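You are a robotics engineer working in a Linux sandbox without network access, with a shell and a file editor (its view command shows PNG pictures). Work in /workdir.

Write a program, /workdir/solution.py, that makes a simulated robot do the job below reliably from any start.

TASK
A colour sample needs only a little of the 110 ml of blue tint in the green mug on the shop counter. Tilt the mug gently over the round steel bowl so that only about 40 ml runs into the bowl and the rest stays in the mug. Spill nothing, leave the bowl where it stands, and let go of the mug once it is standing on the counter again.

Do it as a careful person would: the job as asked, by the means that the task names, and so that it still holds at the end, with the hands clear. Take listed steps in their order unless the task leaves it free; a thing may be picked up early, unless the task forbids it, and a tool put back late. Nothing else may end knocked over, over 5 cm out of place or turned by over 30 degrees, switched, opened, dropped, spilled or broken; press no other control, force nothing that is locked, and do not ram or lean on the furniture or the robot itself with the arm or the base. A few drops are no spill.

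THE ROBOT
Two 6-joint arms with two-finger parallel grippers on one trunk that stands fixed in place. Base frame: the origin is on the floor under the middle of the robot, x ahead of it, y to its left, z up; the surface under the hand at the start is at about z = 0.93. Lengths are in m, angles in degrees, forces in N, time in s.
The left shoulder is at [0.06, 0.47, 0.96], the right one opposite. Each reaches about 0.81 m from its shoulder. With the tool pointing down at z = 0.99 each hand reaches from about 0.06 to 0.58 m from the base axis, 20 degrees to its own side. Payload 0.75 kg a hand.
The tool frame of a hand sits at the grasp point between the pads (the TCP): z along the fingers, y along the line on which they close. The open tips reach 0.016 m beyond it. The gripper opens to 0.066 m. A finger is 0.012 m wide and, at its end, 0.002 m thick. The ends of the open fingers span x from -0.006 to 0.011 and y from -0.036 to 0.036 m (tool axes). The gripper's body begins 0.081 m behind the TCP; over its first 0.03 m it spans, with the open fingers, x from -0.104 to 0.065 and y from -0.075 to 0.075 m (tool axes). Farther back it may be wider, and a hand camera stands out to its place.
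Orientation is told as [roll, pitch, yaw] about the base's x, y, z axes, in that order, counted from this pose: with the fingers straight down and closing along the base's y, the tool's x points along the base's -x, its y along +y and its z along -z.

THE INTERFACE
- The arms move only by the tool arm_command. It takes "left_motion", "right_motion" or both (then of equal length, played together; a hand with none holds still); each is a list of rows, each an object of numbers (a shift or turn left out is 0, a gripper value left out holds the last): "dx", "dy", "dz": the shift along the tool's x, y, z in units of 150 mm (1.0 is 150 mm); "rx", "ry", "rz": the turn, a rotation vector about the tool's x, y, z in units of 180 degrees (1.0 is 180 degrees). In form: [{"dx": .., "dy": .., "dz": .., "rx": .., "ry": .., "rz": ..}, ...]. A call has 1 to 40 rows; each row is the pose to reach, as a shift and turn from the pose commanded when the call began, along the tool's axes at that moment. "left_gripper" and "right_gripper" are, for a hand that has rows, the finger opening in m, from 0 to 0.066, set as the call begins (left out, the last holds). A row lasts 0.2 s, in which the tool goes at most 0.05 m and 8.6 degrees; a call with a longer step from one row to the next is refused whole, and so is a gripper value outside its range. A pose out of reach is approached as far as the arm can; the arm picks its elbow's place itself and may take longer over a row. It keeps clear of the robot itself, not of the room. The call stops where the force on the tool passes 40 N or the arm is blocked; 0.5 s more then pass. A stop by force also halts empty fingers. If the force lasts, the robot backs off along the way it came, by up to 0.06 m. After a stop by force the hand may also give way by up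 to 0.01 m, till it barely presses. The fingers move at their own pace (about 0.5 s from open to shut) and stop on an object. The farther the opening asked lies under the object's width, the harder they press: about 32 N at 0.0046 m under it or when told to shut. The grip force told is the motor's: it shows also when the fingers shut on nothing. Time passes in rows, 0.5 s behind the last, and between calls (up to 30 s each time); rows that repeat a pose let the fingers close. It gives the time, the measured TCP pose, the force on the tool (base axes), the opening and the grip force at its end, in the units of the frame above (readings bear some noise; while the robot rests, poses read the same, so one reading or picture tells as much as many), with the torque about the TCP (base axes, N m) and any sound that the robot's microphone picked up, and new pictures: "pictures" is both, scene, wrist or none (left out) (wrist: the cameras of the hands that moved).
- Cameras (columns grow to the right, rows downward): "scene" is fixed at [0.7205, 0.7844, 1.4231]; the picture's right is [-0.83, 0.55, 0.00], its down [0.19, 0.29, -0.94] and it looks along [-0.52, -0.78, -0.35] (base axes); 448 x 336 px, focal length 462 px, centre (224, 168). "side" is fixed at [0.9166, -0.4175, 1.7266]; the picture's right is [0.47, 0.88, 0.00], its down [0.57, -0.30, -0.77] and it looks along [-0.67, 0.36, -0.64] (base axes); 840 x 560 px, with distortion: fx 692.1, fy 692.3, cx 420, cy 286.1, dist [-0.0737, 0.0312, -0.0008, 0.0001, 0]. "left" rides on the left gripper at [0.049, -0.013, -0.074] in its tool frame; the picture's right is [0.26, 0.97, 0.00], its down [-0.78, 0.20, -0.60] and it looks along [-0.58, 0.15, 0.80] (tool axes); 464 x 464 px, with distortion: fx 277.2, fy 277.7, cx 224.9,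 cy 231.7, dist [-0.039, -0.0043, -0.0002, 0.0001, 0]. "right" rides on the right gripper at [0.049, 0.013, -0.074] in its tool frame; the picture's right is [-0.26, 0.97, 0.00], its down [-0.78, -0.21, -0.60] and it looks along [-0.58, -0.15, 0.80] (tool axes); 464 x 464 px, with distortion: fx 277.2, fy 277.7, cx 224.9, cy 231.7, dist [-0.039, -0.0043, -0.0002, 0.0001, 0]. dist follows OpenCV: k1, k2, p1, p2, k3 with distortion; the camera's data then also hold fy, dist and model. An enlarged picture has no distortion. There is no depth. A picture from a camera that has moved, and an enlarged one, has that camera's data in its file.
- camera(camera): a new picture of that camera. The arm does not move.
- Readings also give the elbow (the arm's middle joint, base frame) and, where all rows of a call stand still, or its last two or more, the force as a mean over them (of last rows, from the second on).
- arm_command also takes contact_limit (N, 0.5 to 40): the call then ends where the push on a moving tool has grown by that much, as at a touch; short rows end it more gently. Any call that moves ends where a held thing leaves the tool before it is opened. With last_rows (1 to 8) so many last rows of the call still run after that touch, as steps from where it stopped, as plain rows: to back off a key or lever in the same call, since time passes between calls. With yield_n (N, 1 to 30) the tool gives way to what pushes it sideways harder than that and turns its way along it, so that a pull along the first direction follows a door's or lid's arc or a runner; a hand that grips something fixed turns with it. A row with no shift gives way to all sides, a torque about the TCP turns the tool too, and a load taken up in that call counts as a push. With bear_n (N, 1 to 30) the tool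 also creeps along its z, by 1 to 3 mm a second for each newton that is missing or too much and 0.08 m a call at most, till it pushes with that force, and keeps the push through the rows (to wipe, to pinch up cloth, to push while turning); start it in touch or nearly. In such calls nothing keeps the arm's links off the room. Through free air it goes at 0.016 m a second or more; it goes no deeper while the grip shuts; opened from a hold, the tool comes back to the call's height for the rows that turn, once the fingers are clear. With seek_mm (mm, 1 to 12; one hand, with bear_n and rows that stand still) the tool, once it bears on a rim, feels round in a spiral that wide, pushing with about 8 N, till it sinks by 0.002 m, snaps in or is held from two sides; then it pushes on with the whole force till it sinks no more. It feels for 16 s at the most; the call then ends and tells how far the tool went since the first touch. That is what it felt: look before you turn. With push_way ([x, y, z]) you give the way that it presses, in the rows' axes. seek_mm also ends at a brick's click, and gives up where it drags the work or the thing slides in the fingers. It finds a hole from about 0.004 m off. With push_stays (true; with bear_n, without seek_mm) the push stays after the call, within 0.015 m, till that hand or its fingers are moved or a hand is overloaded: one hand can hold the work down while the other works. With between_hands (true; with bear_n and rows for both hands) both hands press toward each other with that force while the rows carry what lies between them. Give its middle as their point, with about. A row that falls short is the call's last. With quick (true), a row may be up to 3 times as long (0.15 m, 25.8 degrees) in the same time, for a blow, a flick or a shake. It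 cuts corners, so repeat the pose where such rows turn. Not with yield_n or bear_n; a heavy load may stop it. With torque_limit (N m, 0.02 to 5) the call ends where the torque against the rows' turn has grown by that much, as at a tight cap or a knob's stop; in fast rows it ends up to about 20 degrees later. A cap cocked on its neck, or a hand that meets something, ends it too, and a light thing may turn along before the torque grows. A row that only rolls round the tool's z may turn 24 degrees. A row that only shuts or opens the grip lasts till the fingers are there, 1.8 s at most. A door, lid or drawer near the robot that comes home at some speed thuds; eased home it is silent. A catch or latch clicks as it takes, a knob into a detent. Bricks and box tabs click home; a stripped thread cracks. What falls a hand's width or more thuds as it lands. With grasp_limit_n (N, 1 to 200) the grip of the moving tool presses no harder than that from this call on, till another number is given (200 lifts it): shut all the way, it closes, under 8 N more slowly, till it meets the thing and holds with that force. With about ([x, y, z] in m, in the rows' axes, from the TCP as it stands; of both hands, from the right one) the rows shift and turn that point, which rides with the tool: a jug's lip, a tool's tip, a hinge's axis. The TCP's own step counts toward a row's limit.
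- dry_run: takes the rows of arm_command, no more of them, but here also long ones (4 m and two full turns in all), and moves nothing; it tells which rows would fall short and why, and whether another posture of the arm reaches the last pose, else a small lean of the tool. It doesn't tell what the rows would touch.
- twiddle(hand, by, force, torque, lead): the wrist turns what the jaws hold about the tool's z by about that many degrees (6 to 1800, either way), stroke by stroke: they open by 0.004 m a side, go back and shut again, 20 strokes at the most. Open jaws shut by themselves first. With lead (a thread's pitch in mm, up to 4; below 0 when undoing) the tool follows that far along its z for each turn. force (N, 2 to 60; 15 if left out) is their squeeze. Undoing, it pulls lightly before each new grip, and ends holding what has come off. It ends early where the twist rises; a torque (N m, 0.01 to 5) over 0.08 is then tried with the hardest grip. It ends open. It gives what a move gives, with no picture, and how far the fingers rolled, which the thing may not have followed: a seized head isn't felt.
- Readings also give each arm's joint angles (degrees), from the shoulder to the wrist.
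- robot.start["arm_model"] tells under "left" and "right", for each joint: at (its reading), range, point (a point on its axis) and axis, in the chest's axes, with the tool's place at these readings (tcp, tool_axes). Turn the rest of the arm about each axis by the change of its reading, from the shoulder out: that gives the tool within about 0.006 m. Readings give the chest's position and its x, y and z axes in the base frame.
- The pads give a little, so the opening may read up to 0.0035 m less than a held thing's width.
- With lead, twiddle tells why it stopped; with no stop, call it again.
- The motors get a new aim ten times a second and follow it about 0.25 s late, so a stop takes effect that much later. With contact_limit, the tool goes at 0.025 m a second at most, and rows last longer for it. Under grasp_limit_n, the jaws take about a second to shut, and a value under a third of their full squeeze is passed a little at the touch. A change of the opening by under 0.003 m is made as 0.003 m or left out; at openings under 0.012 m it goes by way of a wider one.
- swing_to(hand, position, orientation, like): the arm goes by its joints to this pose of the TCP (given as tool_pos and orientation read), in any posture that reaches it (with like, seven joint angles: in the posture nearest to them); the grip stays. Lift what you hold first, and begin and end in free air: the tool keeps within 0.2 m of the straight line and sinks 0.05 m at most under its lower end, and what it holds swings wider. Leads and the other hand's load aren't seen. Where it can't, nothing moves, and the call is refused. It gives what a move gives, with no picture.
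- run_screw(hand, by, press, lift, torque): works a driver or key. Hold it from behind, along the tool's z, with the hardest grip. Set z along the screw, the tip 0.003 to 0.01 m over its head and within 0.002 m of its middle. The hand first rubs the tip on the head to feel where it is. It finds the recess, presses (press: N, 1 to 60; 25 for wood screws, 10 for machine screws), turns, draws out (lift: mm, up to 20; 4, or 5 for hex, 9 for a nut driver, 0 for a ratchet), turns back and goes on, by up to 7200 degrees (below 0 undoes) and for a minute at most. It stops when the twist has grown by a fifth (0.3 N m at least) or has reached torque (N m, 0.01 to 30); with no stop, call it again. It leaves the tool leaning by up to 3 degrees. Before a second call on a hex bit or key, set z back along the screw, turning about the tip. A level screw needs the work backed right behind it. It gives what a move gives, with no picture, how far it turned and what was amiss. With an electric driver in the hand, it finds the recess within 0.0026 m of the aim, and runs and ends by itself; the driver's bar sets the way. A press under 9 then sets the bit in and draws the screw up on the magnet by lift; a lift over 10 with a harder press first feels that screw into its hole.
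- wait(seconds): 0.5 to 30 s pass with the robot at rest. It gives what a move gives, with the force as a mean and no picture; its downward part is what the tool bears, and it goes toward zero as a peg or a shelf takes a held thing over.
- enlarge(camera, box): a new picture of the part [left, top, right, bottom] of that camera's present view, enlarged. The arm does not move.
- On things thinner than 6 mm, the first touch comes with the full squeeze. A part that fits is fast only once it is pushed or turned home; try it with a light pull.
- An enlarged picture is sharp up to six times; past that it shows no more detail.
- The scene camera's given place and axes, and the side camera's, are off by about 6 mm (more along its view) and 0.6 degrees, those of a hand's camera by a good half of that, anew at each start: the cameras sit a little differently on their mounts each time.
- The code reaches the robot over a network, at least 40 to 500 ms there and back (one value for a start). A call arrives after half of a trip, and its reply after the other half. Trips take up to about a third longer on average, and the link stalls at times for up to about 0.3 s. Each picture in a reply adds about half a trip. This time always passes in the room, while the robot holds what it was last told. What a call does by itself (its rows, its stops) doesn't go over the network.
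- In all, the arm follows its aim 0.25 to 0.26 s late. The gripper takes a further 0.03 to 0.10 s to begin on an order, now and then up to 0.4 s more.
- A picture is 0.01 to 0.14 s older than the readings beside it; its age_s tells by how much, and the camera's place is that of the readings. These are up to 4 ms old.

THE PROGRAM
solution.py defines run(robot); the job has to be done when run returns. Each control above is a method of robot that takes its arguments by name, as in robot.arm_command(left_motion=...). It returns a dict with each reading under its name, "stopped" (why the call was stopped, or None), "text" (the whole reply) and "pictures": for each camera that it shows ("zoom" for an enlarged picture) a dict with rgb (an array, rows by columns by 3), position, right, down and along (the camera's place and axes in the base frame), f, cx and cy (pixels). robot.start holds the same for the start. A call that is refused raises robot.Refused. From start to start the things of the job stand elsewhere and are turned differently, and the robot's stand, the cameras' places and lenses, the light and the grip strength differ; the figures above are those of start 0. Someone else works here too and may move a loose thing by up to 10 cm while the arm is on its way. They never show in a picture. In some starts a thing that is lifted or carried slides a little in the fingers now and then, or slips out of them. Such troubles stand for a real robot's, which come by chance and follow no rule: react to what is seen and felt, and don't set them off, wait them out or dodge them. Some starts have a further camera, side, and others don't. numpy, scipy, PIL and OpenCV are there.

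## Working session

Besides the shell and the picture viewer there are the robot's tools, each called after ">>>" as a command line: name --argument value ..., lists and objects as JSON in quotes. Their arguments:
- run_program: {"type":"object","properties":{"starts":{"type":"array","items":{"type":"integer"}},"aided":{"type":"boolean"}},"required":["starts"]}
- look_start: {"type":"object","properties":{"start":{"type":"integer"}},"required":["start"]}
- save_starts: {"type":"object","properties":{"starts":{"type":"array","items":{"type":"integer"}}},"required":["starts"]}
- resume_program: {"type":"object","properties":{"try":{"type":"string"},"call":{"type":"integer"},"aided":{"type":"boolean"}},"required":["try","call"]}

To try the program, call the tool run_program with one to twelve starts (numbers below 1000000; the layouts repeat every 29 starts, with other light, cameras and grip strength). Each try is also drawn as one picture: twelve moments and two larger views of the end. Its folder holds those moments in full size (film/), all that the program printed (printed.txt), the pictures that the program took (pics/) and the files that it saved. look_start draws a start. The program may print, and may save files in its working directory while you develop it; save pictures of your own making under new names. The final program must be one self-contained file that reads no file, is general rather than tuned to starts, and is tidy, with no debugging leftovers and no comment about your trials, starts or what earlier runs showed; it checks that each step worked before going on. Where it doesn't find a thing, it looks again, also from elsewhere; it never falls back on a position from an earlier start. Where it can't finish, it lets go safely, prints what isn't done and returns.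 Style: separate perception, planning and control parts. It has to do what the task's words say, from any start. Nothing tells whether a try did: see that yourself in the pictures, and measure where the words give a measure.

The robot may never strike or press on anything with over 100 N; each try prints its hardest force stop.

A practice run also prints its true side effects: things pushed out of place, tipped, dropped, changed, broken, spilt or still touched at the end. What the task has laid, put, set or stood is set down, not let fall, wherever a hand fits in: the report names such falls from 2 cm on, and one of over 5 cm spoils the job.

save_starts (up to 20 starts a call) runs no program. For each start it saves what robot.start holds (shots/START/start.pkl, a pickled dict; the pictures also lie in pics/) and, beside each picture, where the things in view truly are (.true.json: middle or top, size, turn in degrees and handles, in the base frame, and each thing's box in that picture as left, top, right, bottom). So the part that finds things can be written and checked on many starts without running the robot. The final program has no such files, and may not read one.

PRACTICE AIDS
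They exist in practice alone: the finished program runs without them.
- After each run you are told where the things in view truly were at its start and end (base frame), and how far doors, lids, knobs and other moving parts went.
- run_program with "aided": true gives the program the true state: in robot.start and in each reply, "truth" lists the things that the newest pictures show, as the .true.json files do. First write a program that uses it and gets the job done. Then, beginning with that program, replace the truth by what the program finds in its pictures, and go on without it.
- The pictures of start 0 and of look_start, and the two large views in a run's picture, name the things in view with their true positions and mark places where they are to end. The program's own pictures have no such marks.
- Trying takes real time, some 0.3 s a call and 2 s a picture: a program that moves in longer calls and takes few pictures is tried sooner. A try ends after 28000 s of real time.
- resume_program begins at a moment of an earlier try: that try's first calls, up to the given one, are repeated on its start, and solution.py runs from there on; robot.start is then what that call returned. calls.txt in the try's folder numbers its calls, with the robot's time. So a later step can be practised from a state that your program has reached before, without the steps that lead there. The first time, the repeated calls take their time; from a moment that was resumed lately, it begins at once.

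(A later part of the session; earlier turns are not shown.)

View /workdir/dev/m1.png

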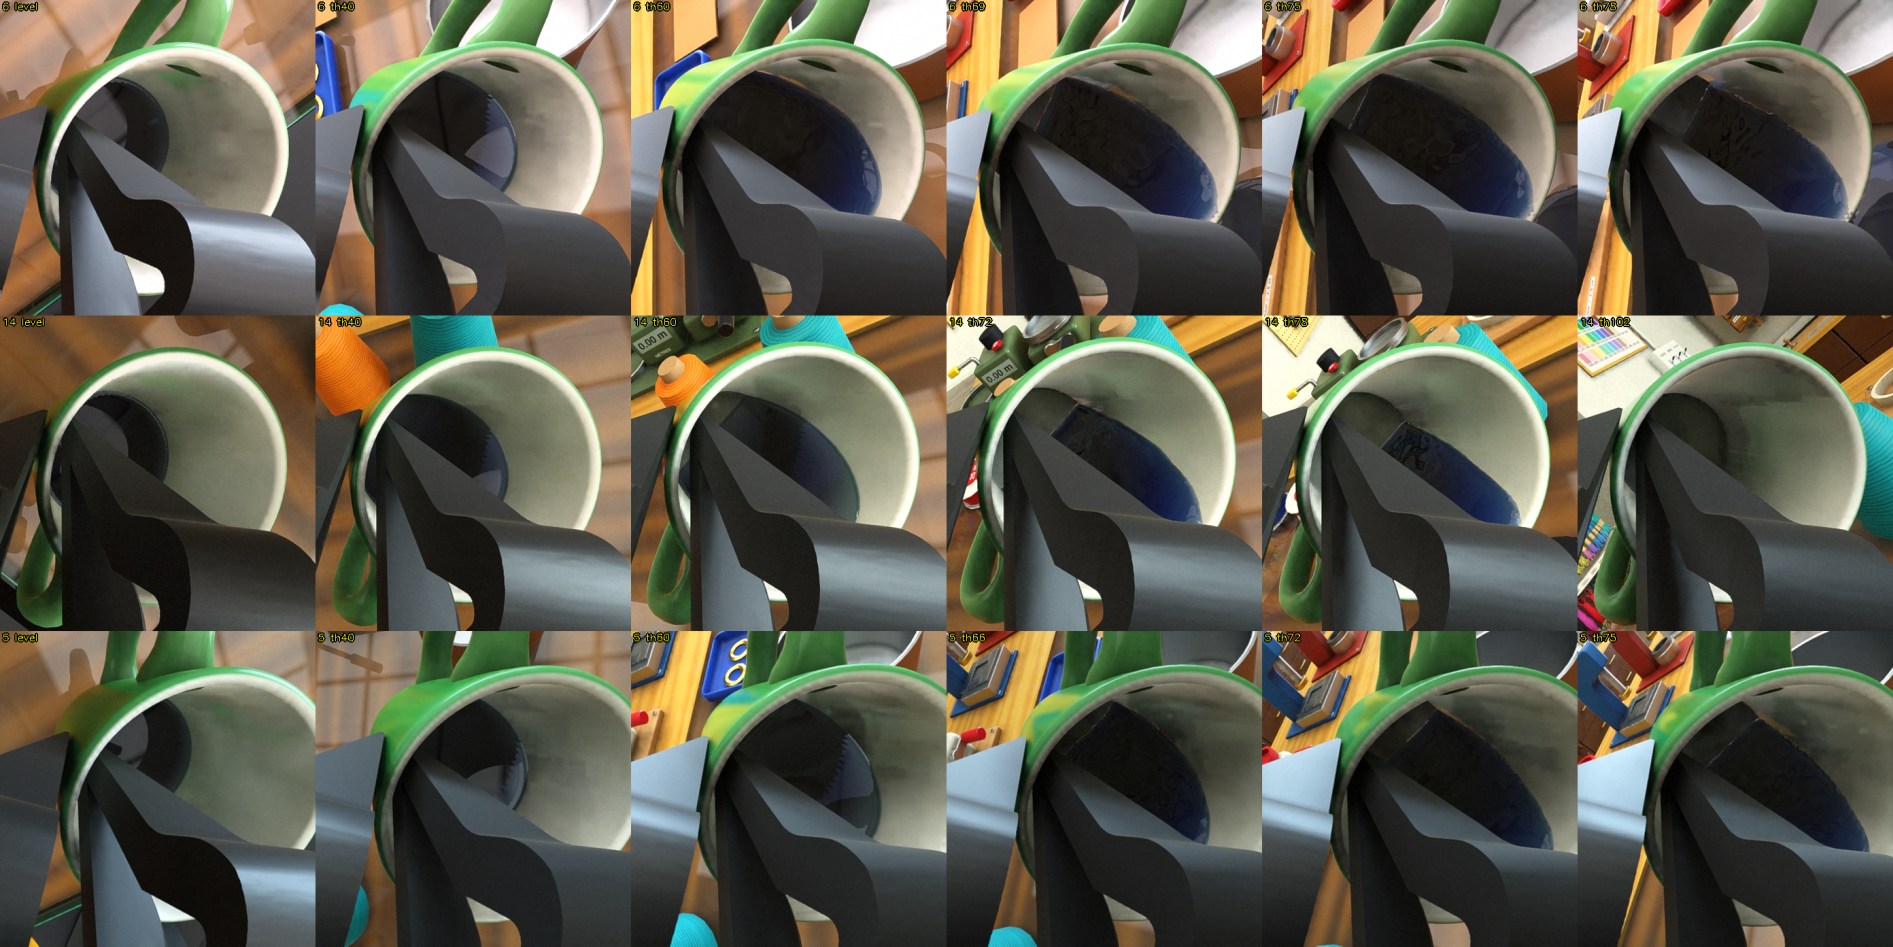

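```bash
cd /workdir; ls; ls src dev runs; cat src/a_geometry.py
```

```text
dev
pics
runs
shots
solution.py
src
start0
dev:
cal1.pkl
cal1.py
cal2.py
cfg.py
e1.py
e2.py
e3.py
e4.py
e5.py
e6.py
fing.py
fit0.py
lg.py
m1.png
m2.png
m3.png
mont.py
p1.py
pe.py
pe2.py
rect.py
t1.py
t2.py
t3.py
t4.py
t5.py
truth.py
xlib.py

runs:
003_start0
004_start10
004_start6
005_start18
006_start26
007_start0
007_start22
007_start4
008_start6
009_start10
009_start14
009_start15
009_start5
009_start6

src:
a_geometry.py
b_perception.py
c_planning.py
d_control.py
"""Pour about 40 ml of tint from the green mug into the steel bowl.

The hand cameras find both vessels.  One hand pinches the mug's wall, tilts it
over the bowl in small steps and reads what is left from the tint's edge inside
the mug, while the other hand's camera checks the lip against the bowl.  If no
arm can both reach the mug and pour, the mug is first stood nearer to the bowl.

Lengths are in metres, angles in degrees, volumes in millilitres.  A pose is a
4 x 4 matrix; a vessel's frame lies in the middle of its rim, with z up its axis.
"""
from dataclasses import dataclass, replace

import cv2
import numpy as np
from scipy.ndimage import gaussian_filter1d, maximum_filter1d
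from scipy.optimize import brentq, least_squares
from scipy.spatial.transform import Rotation

DOSE = 40.0
COUNTER_Z = 0.93

MUG_HEIGHT = 0.095
MUG_RADIUS = 0.039
MUG_RIM_RADIUS = 0.0373       # where the green glaze meets the white lining
MUG_BORE = 0.033              # inner radius
MUG_DEPTH = 0.089             # from the rim to the inner bottom
HANDLE_REACH = 0.077
BOWL_HEIGHT = 0.07
BOWL_RADIUS = 0.06

UP = np.array([0.0, 0.0, 1.0])


class Trouble(Exception):
    """A step did not work."""


# --------------------------------------------------------------------------
# Geometry
# --------------------------------------------------------------------------

def wrap(angle):
    return (angle + 180.0) % 360.0 - 180.0


def unit(vector):
    return vector / np.linalg.norm(vector, axis=-1, keepdims=True)


def bearing(vector):
    return np.degrees(np.arctan2(vector[..., 1], vector[..., 0]))


def angle_between(a, b):
    return np.degrees(np.arccos(np.clip(np.sum(unit(a) * unit(b), axis=-1), -1, 1)))


def level(angle):
    """The horizontal unit vector with this bearing."""
    angle = np.radians(angle)
    return np.stack([np.cos(angle), np.sin(angle), np.zeros_like(angle)], axis=-1)


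def shift(offset):
    offset = np.asarray(offset, float)
    pose = np.tile(np.eye(4), offset.shape[:-1] + (1, 1))
    pose[..., :3, 3] = offset
    return pose


def turn(axis, angle):
    """The pose turned about the axis 'x', 'y' or 'z'; the angle may be an array."""
    angle = np.radians(np.asarray(angle, float))
    i, j = {"x": (1, 2), "y": (2, 0), "z": (0, 1)}[axis]
    pose = np.tile(np.eye(4), angle.shape + (1, 1))
    pose[..., i, i] = pose[..., j, j] = np.cos(angle)
    pose[..., j, i] = np.sin(angle)
    pose[..., i, j] = -np.sin(angle)
    return pose


def frame(origin, z_axis, x_hint):
    pose = shift(origin)
    x_axis = unit(x_hint - z_axis * (x_hint @ z_axis))
    pose[:3, :3] = np.column_stack([x_axis, np.cross(z_axis, x_axis), z_axis])
    return pose


def transform(pose, points):
    return points @ np.swapaxes(pose[..., :3, :3], -1, -2) + pose[..., None, :3, 3]


def circle(radius, count, height=0.0):
    return radius * level(np.linspace(0, 360, count, endpoint=False)) + height * UP


def leaned(direction, amounts):
    """A unit vector near `direction`, given two small angles in radians."""
    axes = frame(np.zeros(3), direction, np.eye(3)[np.argmin(np.abs(direction))])
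    return unit(direction + axes[:3, :2] @ np.asarray(amounts))


def pose_from_reading(reading, side):
    pose = shift(reading[side + "_tool_pos"])
    pose[:3, :3] = Rotation.from_euler("xyz", reading[side + "_orientation"], degrees=True).as_matrix()
    return pose @ turn("y", 180)


class Kinematics:
    """Waist, shoulder, elbow and a spherical wrist; elbow up, wrist bent down."""

    MOVING = [0, 1, 3, 4, 5, 6]

    def __init__(self, start, side):
        model = start["arm_model"][side]
        shoulder, elbow, wrist = np.array(model["point"])[[1, 3, 5]]
        self.shoulder = shoulder + np.array(start["chest position"])
        self.upper_arm = np.linalg.norm(elbow - shoulder)
        self.forearm = np.linalg.norm(wrist - elbow)
        self.hand = np.linalg.norm(np.array(model["tcp"]) - wrist)
        self.sign = np.sign(model["axis"][0][2])
        outward = level(self.sign * model["at"][0])
        self.crook = np.degrees(np.arctan2((elbow - shoulder) @ outward, (elbow - shoulder)[2])) - model["at"][1]
        self.low, self.high = (np.array(model["range"])[self.MOVING] + [6.0, -6.0]).T
        self.low[2] = 40.0      # a straighter elbow reads joint friction as a collision
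        self.low[4] = 14.0      # a straighter wrist is singular

    def pose(self, joints):
        q = np.moveaxis(np.asarray(joints, float), -1, 0)
        return (shift(self.shoulder) @ turn("z", self.sign * q[0])
                @ turn("y", q[1] + self.crook) @ shift(self.upper_arm * UP)
                @ turn("y", q[2] - self.crook) @ shift(self.forearm * UP)
                @ turn("z", self.sign * q[3]) @ turn("y", q[4])
                @ turn("z", self.sign * q[5]) @ shift(self.hand * UP))

    def joints(self, pose):
        wrist = pose[..., :3, 3] - self.hand * pose[..., :3, 2] - self.shoulder
        a, b = self.upper_arm, self.forearm
        span = np.clip(np.linalg.norm(wrist, axis=-1), 0.05, a + b - 1e-6)
        waist, slope = bearing(wrist), angle_between(wrist, UP)
        upper = slope - np.degrees(np.arccos((a * a + span ** 2 - b * b) / (2 * a * span))) - self.crook
        fore = slope + np.degrees(np.arccos((b * b + span ** 2 - a * a) / (2 * b * span)))
        rest = turn("y", -fore) @ turn("z", -waist) @ pose
        roll = np.degrees(np.arctan2(rest[..., 2, 1], -rest[..., 2, 0]))
        return np.stack([self.sign * waist, upper, fore - upper, self.sign * bearing(rest[..., :3, 2]),
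                         angle_between(rest[..., :3, 2], UP), self.sign * roll], axis=-1)

    def margin(self, poses):
        """Least distance from a joint limit along paths of poses; below 0 is out of reach."""
        joints = np.unwrap(self.joints(poses), period=360, axis=-2)
        return np.minimum(joints - self.low, self.high - joints).min(axis=(-1, -2))
```

```bash
cd /workdir; cat src/b_perception.py; cat src/c_planning.py
```

```text
# --------------------------------------------------------------------------
# Perception
# --------------------------------------------------------------------------

# Corners of a finger's outline in the tool frame, y counted from its pad.
FINGER_OUTLINE = np.array([[0.0131, 0.0149, -0.010], [0.0092, -0.0003, 0.0158],
                           [-0.0008, -0.0006, 0.0151], [-0.0173, 0.004, -0.030]])


class View:
    """A picture with its camera."""

    def __init__(self, picture):
        self.rgb = np.asarray(picture["rgb"], np.float32)
        self.size = np.array(self.rgb.shape[1::-1])
        self.pose = frame(picture["position"], unit(np.array(picture["along"])), np.array(picture["right"]))
        self.focal = np.array([picture["f"], picture.get("fy") or picture["f"]])
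        self.centre = np.array([picture["cx"], picture["cy"]])
        self.lens = np.zeros(5) if picture.get("dist") is None else np.array(picture["dist"])

    @property
    def position(self):
        return self.pose[:3, 3]

    def distort(self, ideal):
        x, y = ideal[..., 0], ideal[..., 1]
        k1, k2, p1, p2, k3 = self.lens
        r2 = np.minimum(x * x + y * y, 2.0)
        gain = 1 + r2 * (k1 + r2 * (k2 + r2 * k3))
        return np.stack([x * gain + 2 * p1 * x * y + p2 * (r2 + 2 * x * x),
                         y * gain + 2 * p2 * x * y + p1 * (r2 + 2 * y * y)], axis=-1)

    def project(self, points):
        local = (points - self.position) @ self.pose[:3, :3]
        return self.distort(local[..., :2] / np.maximum(local[..., 2:], 1e-3)) * self.focal + self.centre

    def rays(self, pixels):
        ideal = seen = (pixels - self.centre) / self.focal
        for _ in range(6):
            ideal = ideal + seen - self.distort(ideal)
        return unit(np.concatenate([ideal, np.ones_like(ideal[..., :1])], axis=-1) @ self.pose[:3, :3].T)

    def on_plane(self, rays, point, normal):
        return self.position + rays * ((point - self.position) @ normal / (rays @ normal))[..., None]

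    def scale(self, point):
        """Pixels per metre at that point."""
        return self.focal[0] / max((point - self.position) @ self.pose[:3, 2], 1e-3)

    def shows(self, pixels):
        return np.all((pixels > 2) & (pixels < self.size - 3), axis=-1)


def sample(image, pixels):
    grid = pixels.reshape(len(pixels), -1, 2).astype(np.float32) - 0.5
    values = cv2.remap(image, grid[..., 0], grid[..., 1], cv2.INTER_LINEAR, borderMode=cv2.BORDER_REPLICATE)
    return values.reshape(pixels.shape[:-1] + image.shape[2:])


def gradients(image, blur):
    smooth = cv2.GaussianBlur(image, (0, 0), blur)
    return cv2.Sobel(smooth, cv2.CV_32F, 1, 0) / 8, cv2.Sobel(smooth, cv2.CV_32F, 0, 1) / 8


def outward_normals(loop):
    """Of a closed curve of pixels that runs along the first axis."""
    along = np.roll(loop, -1, axis=0) - np.roll(loop, 1, axis=0)
    normals = unit(along[..., ::-1] * [1, -1] + 1e-9)
    return normals * np.sign(np.sum((loop - loop.mean(axis=0)) * normals, axis=(0, -1)))[..., None]


def find_edges(view, image, pixels, normals, reach, blur=1.0, order=1):
    """Along each normal, the steepest rise (order 1) or the sharpest ridge (order 2), and its strength."""
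    steps = np.arange(-reach - 4 * blur, reach + 4 * blur + 0.01, 0.5)
    profiles = sample(image, pixels[:, None] + steps[:, None] * normals[:, None])
    response = gaussian_filter1d(profiles, 2 * blur, axis=1, order=order) * (2 if order == 1 else -4)
    best = np.where(np.abs(steps) <= reach, response, -np.inf).argmax(axis=1)
    before, peak, after = (response[np.arange(len(best)), best + k] for k in (-1, 0, 1))
    between = np.clip(0.25 * (before - after) / np.minimum(before - 2 * peak + after, -1e-9), -0.5, 0.5)
    found = pixels + (steps[best] + between)[:, None] * normals
    return found, peak * ((peak >= before) & (peak >= after) & view.shows(found))


def camera_offset(view, tool, opening):
    """How far a hand camera truly is from its given place, in its own axes, told by the fingers' outline."""
    points, ahead = [], []
    for side in (-1, 1):
        corners = (FINGER_OUTLINE + [0, opening / 2, 0]) * [1, side, 1]
        for first, second, count in zip(corners, corners[1:], (10, 5, 10)):
            points.append(first + np.linspace(0.15, 0.85, count)[:, None] * (second - first))
            ahead.append(points[-1] + 0.01 * (second - first))
    points, ahead = transform(tool, np.vstack(points)), transform(tool, np.vstack(ahead))
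    along = unit(view.project(ahead) - view.project(points))[:, None]
    best, fit = np.zeros(3), 0.0
    for step, count, blur in ((0.001, 9, 2.0), (0.0003, 5, 1.0)):
        offsets = best + np.mgrid[(slice(-count, count + 1),) * 3].reshape(3, -1).T * step * [1, 1, 1.8]
        pixels = view.project(points - (offsets @ view.pose[:3, :3].T)[:, None])
        dx, dy = (sample(slope, pixels) for slope in gradients(np.log(view.rgb + 20), blur))
        across = np.abs(dx * along[..., 1] - dy * along[..., 0]).max(axis=-1)
        lengthwise = np.abs(dx * along[..., 0] + dy * along[..., 1]).max(axis=-1)
        edge = np.maximum(across - 2 * lengthwise, 0)
        scores = (edge / (edge + 0.04)).mean(axis=1)
        best, fit = offsets[scores.argmax()], scores.max()
    return best if fit > 0.4 else None


@dataclass
class Rim:
    centre: np.ndarray
    axis: np.ndarray
    support: float = 0.0      # the share of the circle that was seen

    def moved(self, pose):
        return replace(self, centre=transform(pose, self.centre)[0], axis=pose[:3, :3] @ self.axis)

    def ring(self, radius, count, depth=0.0):
        across = np.eye(3)[np.argmin(np.abs(self.axis))]
        return transform(frame(self.centre, self.axis, across), circle(radius, count, -depth))


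def greenness(view):
    red, green, blue = np.moveaxis(view.rgb, -1, 0)
    return (green - (red + blue) / 2) / (cv2.GaussianBlur(green, (0, 0), 3) + 25)


def mug_edges(view, pixels, normals, reach):
    """Points where the white lining meets the green glaze."""
    found, strength = find_edges(view, greenness(view), pixels, normals, reach)
    lining = sample(view.rgb, found - 2.5 * normals)
    return found[(strength > 0.025) & (lining.min(axis=1) > 0.62 * lining.max(axis=1)) & (lining.max(axis=1) > 40)]


def fit_rim(view, guess, radius, edges, reach, sway):
    """Fit a circle to the picture; it may lie `reach` from the guess, and lean by about `sway` degrees."""
    count = 200
    reaches = np.geomspace(max(reach * view.scale(guess.centre), 6), 2.5, 4)
    state, rim = np.zeros(5), guess

    def build(values):
        return Rim(guess.centre + values[:3], leaned(guess.axis, values[3:]))

    def misfit(values, rays, stiffness):
        trial = build(values)
        off = np.linalg.norm(view.on_plane(rays, trial.centre, trial.axis) - trial.centre, axis=1) - radius
        return off * slant * view.scale(trial.centre), np.degrees(values[3:]) * stiffness

    for search in reaches:
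        pixels = view.project(rim.ring(radius, count))
        rays = view.rays(edges(view, pixels, outward_normals(pixels), search))
        if len(rays) < 20:
            return replace(guess, support=0.0)
        radial = unit(view.on_plane(rays, rim.centre, rim.axis) - rim.centre)
        slant = np.abs(rays @ rim.axis) / np.hypot(rays @ rim.axis, np.sum(rays * radial, axis=1))
        spread = max(search / 8, 0.35)

        def residuals(values):
            off, lean = misfit(values, rays, 2 * spread / sway)
            return np.concatenate([np.sign(off) * spread * np.sqrt(np.log1p((off / spread) ** 2)), lean])

        state = least_squares(residuals, state, x_scale=[0.001] * 3 + [0.02] * 2, method="lm").x
        rim = build(state)
    return replace(rim, support=np.sum(np.abs(misfit(state, rays, 0)[0]) < 0.9) / count)


def fit_mug(view, guess, reach=0.012, sway=3.0):
    return fit_rim(view, guess, MUG_RIM_RADIUS, mug_edges, reach, sway)


# --------------------------------------------------------------------------
# Planning
# --------------------------------------------------------------------------

GRIP_LEAN = 35.0              # of the fingers along the wall, so that the camera looks into the mug
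GRIP_DEPTH = 0.017
HANDLE_GAP = 52.0             # least angle from the handle to the fingers or the lip
HOVER = 0.06
LIFT = 0.035
BOWL_CLEARANCE = 0.03
CLUTTER_HEIGHT = 0.13         # of unknown things farther back on the counter
FREE_BEHIND = 0.06            # how far behind the mug's axis low parts of the hand may freely go
RELAY_GAP = 0.14
GOOD_MARGIN = 12.0
AZIMUTHS = np.arange(0.0, 360.0, 10.0)

HAND_POINTS = np.array(
    [[x, y, z] for x in (-0.02, 0.02) for y in (-0.075, 0.075) for z in (-0.081, -0.11)]
    + [[-0.115, y, z] for y in (-0.025, 0.025) for z in (-0.081, -0.145)]
    + [[0.065, 0.0, -0.081], [0.0, 0.0, 0.016]])
MUG_POINTS = np.vstack([circle(MUG_RADIUS, 12, -depth) for depth in np.linspace(0, MUG_HEIGHT, 3)])
HANDLE_POINTS = np.array([[0.06, 0, -0.012], [HANDLE_REACH, 0, -0.045], [0.06, 0, -0.08]])


@dataclass
class Hold:
    """How the mug sits in a hand.  The mug's x axis points at the fingers."""
    tool: np.ndarray          # the tool's pose in the mug's frame
    handle: float             # the handle's bearing in the mug's frame

    def points(self):
        return np.vstack([MUG_POINTS, transform(turn("z", self.handle), HANDLE_POINTS),
                          transform(self.tool, HAND_POINTS)])


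@dataclass
class Stance:
    """A way to pour: the lip's bearing in the mug's frame, and its heading in the base frame."""
    lip: float
    heading: float


def wall_grip(arm):
    """The tool's pose in the mug's frame: one finger inside the wall, the camera over the opening."""
    return (shift([0.034, 0.003 * arm.sign, -GRIP_DEPTH]) @ turn("z", 90 * arm.sign)
            @ turn("y", -GRIP_LEAN) @ turn("x", 180))


def lookout(arm, target):
    """A high pose with the arm drawn in, from which the fingers do not hide the target."""
    joints = np.array([arm.sign * bearing(target - arm.shoulder), -38.0, 88.0, 0.0, 80.0, -14.0])
    for _ in range(3):
        sight = target - transform(arm.pose(joints), np.array([0.049, 0.0, -0.074]))[0]
        joints[4] = np.clip(angle_between(sight, UP) + 16.0 - joints[1] - joints[2], 20, 120)
    return arm.pose(joints)


def standing(centre, azimuth):
    return shift(centre) @ turn("z", azimuth)


def rise_needed(mugs, hold, bowl):
    """How far each pose of the held mug must rise to keep mug and hand off the counter and the bowl."""
    points = transform(mugs, hold.points())
    beyond = np.linalg.norm(points[..., :2] - bowl[:2], axis=-1) - BOWL_RADIUS
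    floor = np.interp(beyond, [BOWL_CLEARANCE, BOWL_CLEARANCE + 0.025],
                      [bowl[2] + BOWL_CLEARANCE, COUNTER_Z + LIFT])
    return (floor - points[..., 2]).max(axis=-1)


def pouring(stance, tilt, hold, bowl):
    """The mug's poses with its lip over the middle of the bowl, as low as is safe."""
    mugs = (shift(bowl) @ turn("z", stance.heading) @ turn("y", tilt)
            @ shift([-MUG_RADIUS, 0, 0]) @ turn("z", -stance.lip))
    points = transform(mugs, hold.points())
    near = np.linalg.norm(points[..., :2] - bowl[:2], axis=-1) < BOWL_RADIUS + 2 * BOWL_CLEARANCE
    rise = np.where(near, bowl[2] + BOWL_CLEARANCE - points[..., 2], 0).max(axis=-1)
    return shift(rise[..., None] * UP) @ mugs


def carry(arm, hold, start, goal, bowl, count=30):
    """The joint margin and the mug's poses on a way that rises over the bowl and tilts no more than its ends."""
    share = np.linspace(0, 1, count)[:, None]
    spins, tips = [], []
    for pose in (start, goal):
        tip = Rotation.from_rotvec(np.cross(UP, pose[:3, 2]) / np.sinc(angle_between(UP, pose[:3, 2]) / 180))
        spins.append(bearing(tip.inv().apply(pose[:3, 0])))
        tips.append(turn("z", -spins[-1])[:3, :3] @ tip.as_rotvec())
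    tipping = shift(np.zeros((count, 3)))
    tipping[:, :3, :3] = Rotation.from_rotvec((1 - share) * tips[0] + share * tips[1]).as_matrix()
    line = shift((1 - share) * start[:3, 3] + share * goal[:3, 3])
    fade = np.minimum(1, 6 * np.minimum(share, 1 - share))
    short = wrap(spins[1] - spins[0])
    ways = []
    for swing in (short, short - np.copysign(360, short)):
        mugs = line @ turn("z", spins[0] + swing * share[:, 0]) @ tipping
        rise = np.maximum(rise_needed(mugs, hold, bowl), 0)[:, None]
        rise = np.maximum(rise, fade * gaussian_filter1d(maximum_filter1d(rise, 5, axis=0), 1.2, axis=0))
        mugs = shift(rise * UP) @ mugs
        ways.append((arm.margin(mugs @ hold.tool), mugs))
    return max(ways, key=lambda way: min(way[0], 0))


def grasp_scores(arm, centre, bowl):
    """For each of AZIMUTHS, how well the hand reaches that part of a standing mug's wall."""
    grip = wall_grip(arm)
    tools = standing(centre + np.array([[0.0], [HOVER]]) * UP, AZIMUTHS[:, None]) @ grip
    hand = transform(tools[:, 0], HAND_POINTS)
    low = hand[..., 2] < COUNTER_Z + CLUTTER_HEIGHT
    overhang = np.where(low, hand[..., 0] - centre[0], 0).max(axis=1)
    bowl_gap = np.where(low, np.linalg.norm(hand[..., :2] - bowl[:2], axis=-1), 1).min(axis=1) - BOWL_RADIUS
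    return np.minimum.reduce([arm.margin(tools), 500 * (FREE_BEHIND - overhang) + GOOD_MARGIN,
                              500 * (bowl_gap - BOWL_CLEARANCE)])


def stance_scores(arm, hold, bowl, tilts):
    """The workable stances, the best first, each with its score."""
    found = []
    for opposite, penalty in ((165.0, 0.0), (150.0, 3.0), (180.0, 3.0)):
        lip = -arm.sign * opposite
        if abs(wrap(hold.handle - lip)) < HANDLE_GAP:
            continue
        margins = arm.margin(pouring(Stance(lip, AZIMUTHS[:, None]), tilts, hold, bowl) @ hold.tool)
        found += [(min(margin, GOOD_MARGIN) + 0.05 * margin - penalty, Stance(lip, heading))
                  for margin, heading in zip(margins, AZIMUTHS) if margin > 0]
    return sorted(found, key=lambda entry: -entry[0])


def plan_pour(arm, hold, start, bowl, tilts):
    """The score and the stance for a mug that is held at `start`, or None."""
    options = []
    for score, stance in stance_scores(arm, hold, bowl, tilts)[:8]:
        margin, _ = carry(arm, hold, start, pouring(stance, tilts[0], hold, bowl), bowl)
        if margin > 0:
            options.append((min(score, margin + 3), stance))
            if margin + 3 >= score:
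                break
    return max(options, key=lambda option: option[0], default=None)


@dataclass
class Plan:
    """Which arm takes the mug where; it pours, or stands the mug at the pose `relay`."""
    score: float
    arm: Kinematics
    azimuth: float
    relay: np.ndarray = None


def plan_direct(arm, centre, handle, bowl, tilts):
    plans = []
    for score, azimuth in sorted(zip(grasp_scores(arm, centre, bowl), AZIMUTHS), reverse=True):
        hold = Hold(wall_grip(arm), wrap(handle - azimuth))
        if score <= max([0] + [plan.score for plan in plans]):
            break
        if abs(hold.handle) >= HANDLE_GAP:
            pour = plan_pour(arm, hold, standing(centre + LIFT * UP, azimuth), bowl, tilts)
            if pour:
                plans.append(Plan(min(score, pour[0]), arm, azimuth))
    return max(plans, key=lambda plan: plan.score, default=None)


def relay_spots(centre, bowl):
    """Places between the mug and the bowl, where the counter is known to be."""
    spots = [centre + share * (bowl - centre) * [1, 1, 0] for share in np.linspace(0, 1, 21)]
    front = min(centre[0], bowl[0] - BOWL_RADIUS + MUG_RADIUS)
    spots += [np.array([front, spot[1], spot[2]]) for spot in spots]
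    return [spot for spot in spots if np.linalg.norm((spot - bowl)[:2]) > RELAY_GAP]


def plan_relay(arms, centre, handle, bowl, tilts):
    """A move of the mug after which one of the arms can pour."""
    spots = relay_spots(centre, bowl)
    reach = {arm: np.array([grasp_scores(arm, spot, bowl) for spot in spots]) for arm in arms}
    offset = wrap(AZIMUTHS[:, None] - AZIMUTHS)
    candidates = []
    for pourer in arms:
        stances = stance_scores(pourer, Hold(wall_grip(pourer), 90 * pourer.sign), bowl, tilts)
        if not stances:
            continue
        spare = np.minimum(np.abs(offset), np.abs(wrap(offset + 165 * pourer.sign))) - HANDLE_GAP
        by_handle = np.minimum(reach[pourer][:, None], spare).max(axis=2).clip(max=stances[0][0])
        for mover in arms:
            for score, azimuth in zip(grasp_scores(mover, centre, bowl), AZIMUTHS):
                steps = round(wrap(handle - azimuth) / AZIMUTHS[1])
                if score <= 0 or abs(wrap(handle - azimuth)) < HANDLE_GAP:
                    continue
                scores = np.minimum(reach[mover], np.roll(by_handle, -steps, axis=1)).clip(max=min(score, GOOD_MARGIN))
                scores = scores - 0.01 * np.abs(wrap(AZIMUTHS - azimuth)) * (scores > 0)
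                spot, end = np.unravel_index(scores.argmax(), scores.shape)
                candidates.append((scores[spot, end], mover, pourer, azimuth, spots[spot], AZIMUTHS[end]))
    for score, mover, pourer, azimuth, spot, end in sorted(candidates, key=lambda entry: -entry[0])[:12]:
        hold = Hold(wall_grip(mover), wrap(handle - azimuth))
        margin, _ = carry(mover, hold, standing(centre + LIFT * UP, azimuth), standing(spot + LIFT * UP, end), bowl)
        if margin > 0 and plan_direct(pourer, spot, end + hold.handle, bowl, tilts):
            return Plan(min(score, margin + 3), mover, azimuth, standing(spot, end))
    return None
```

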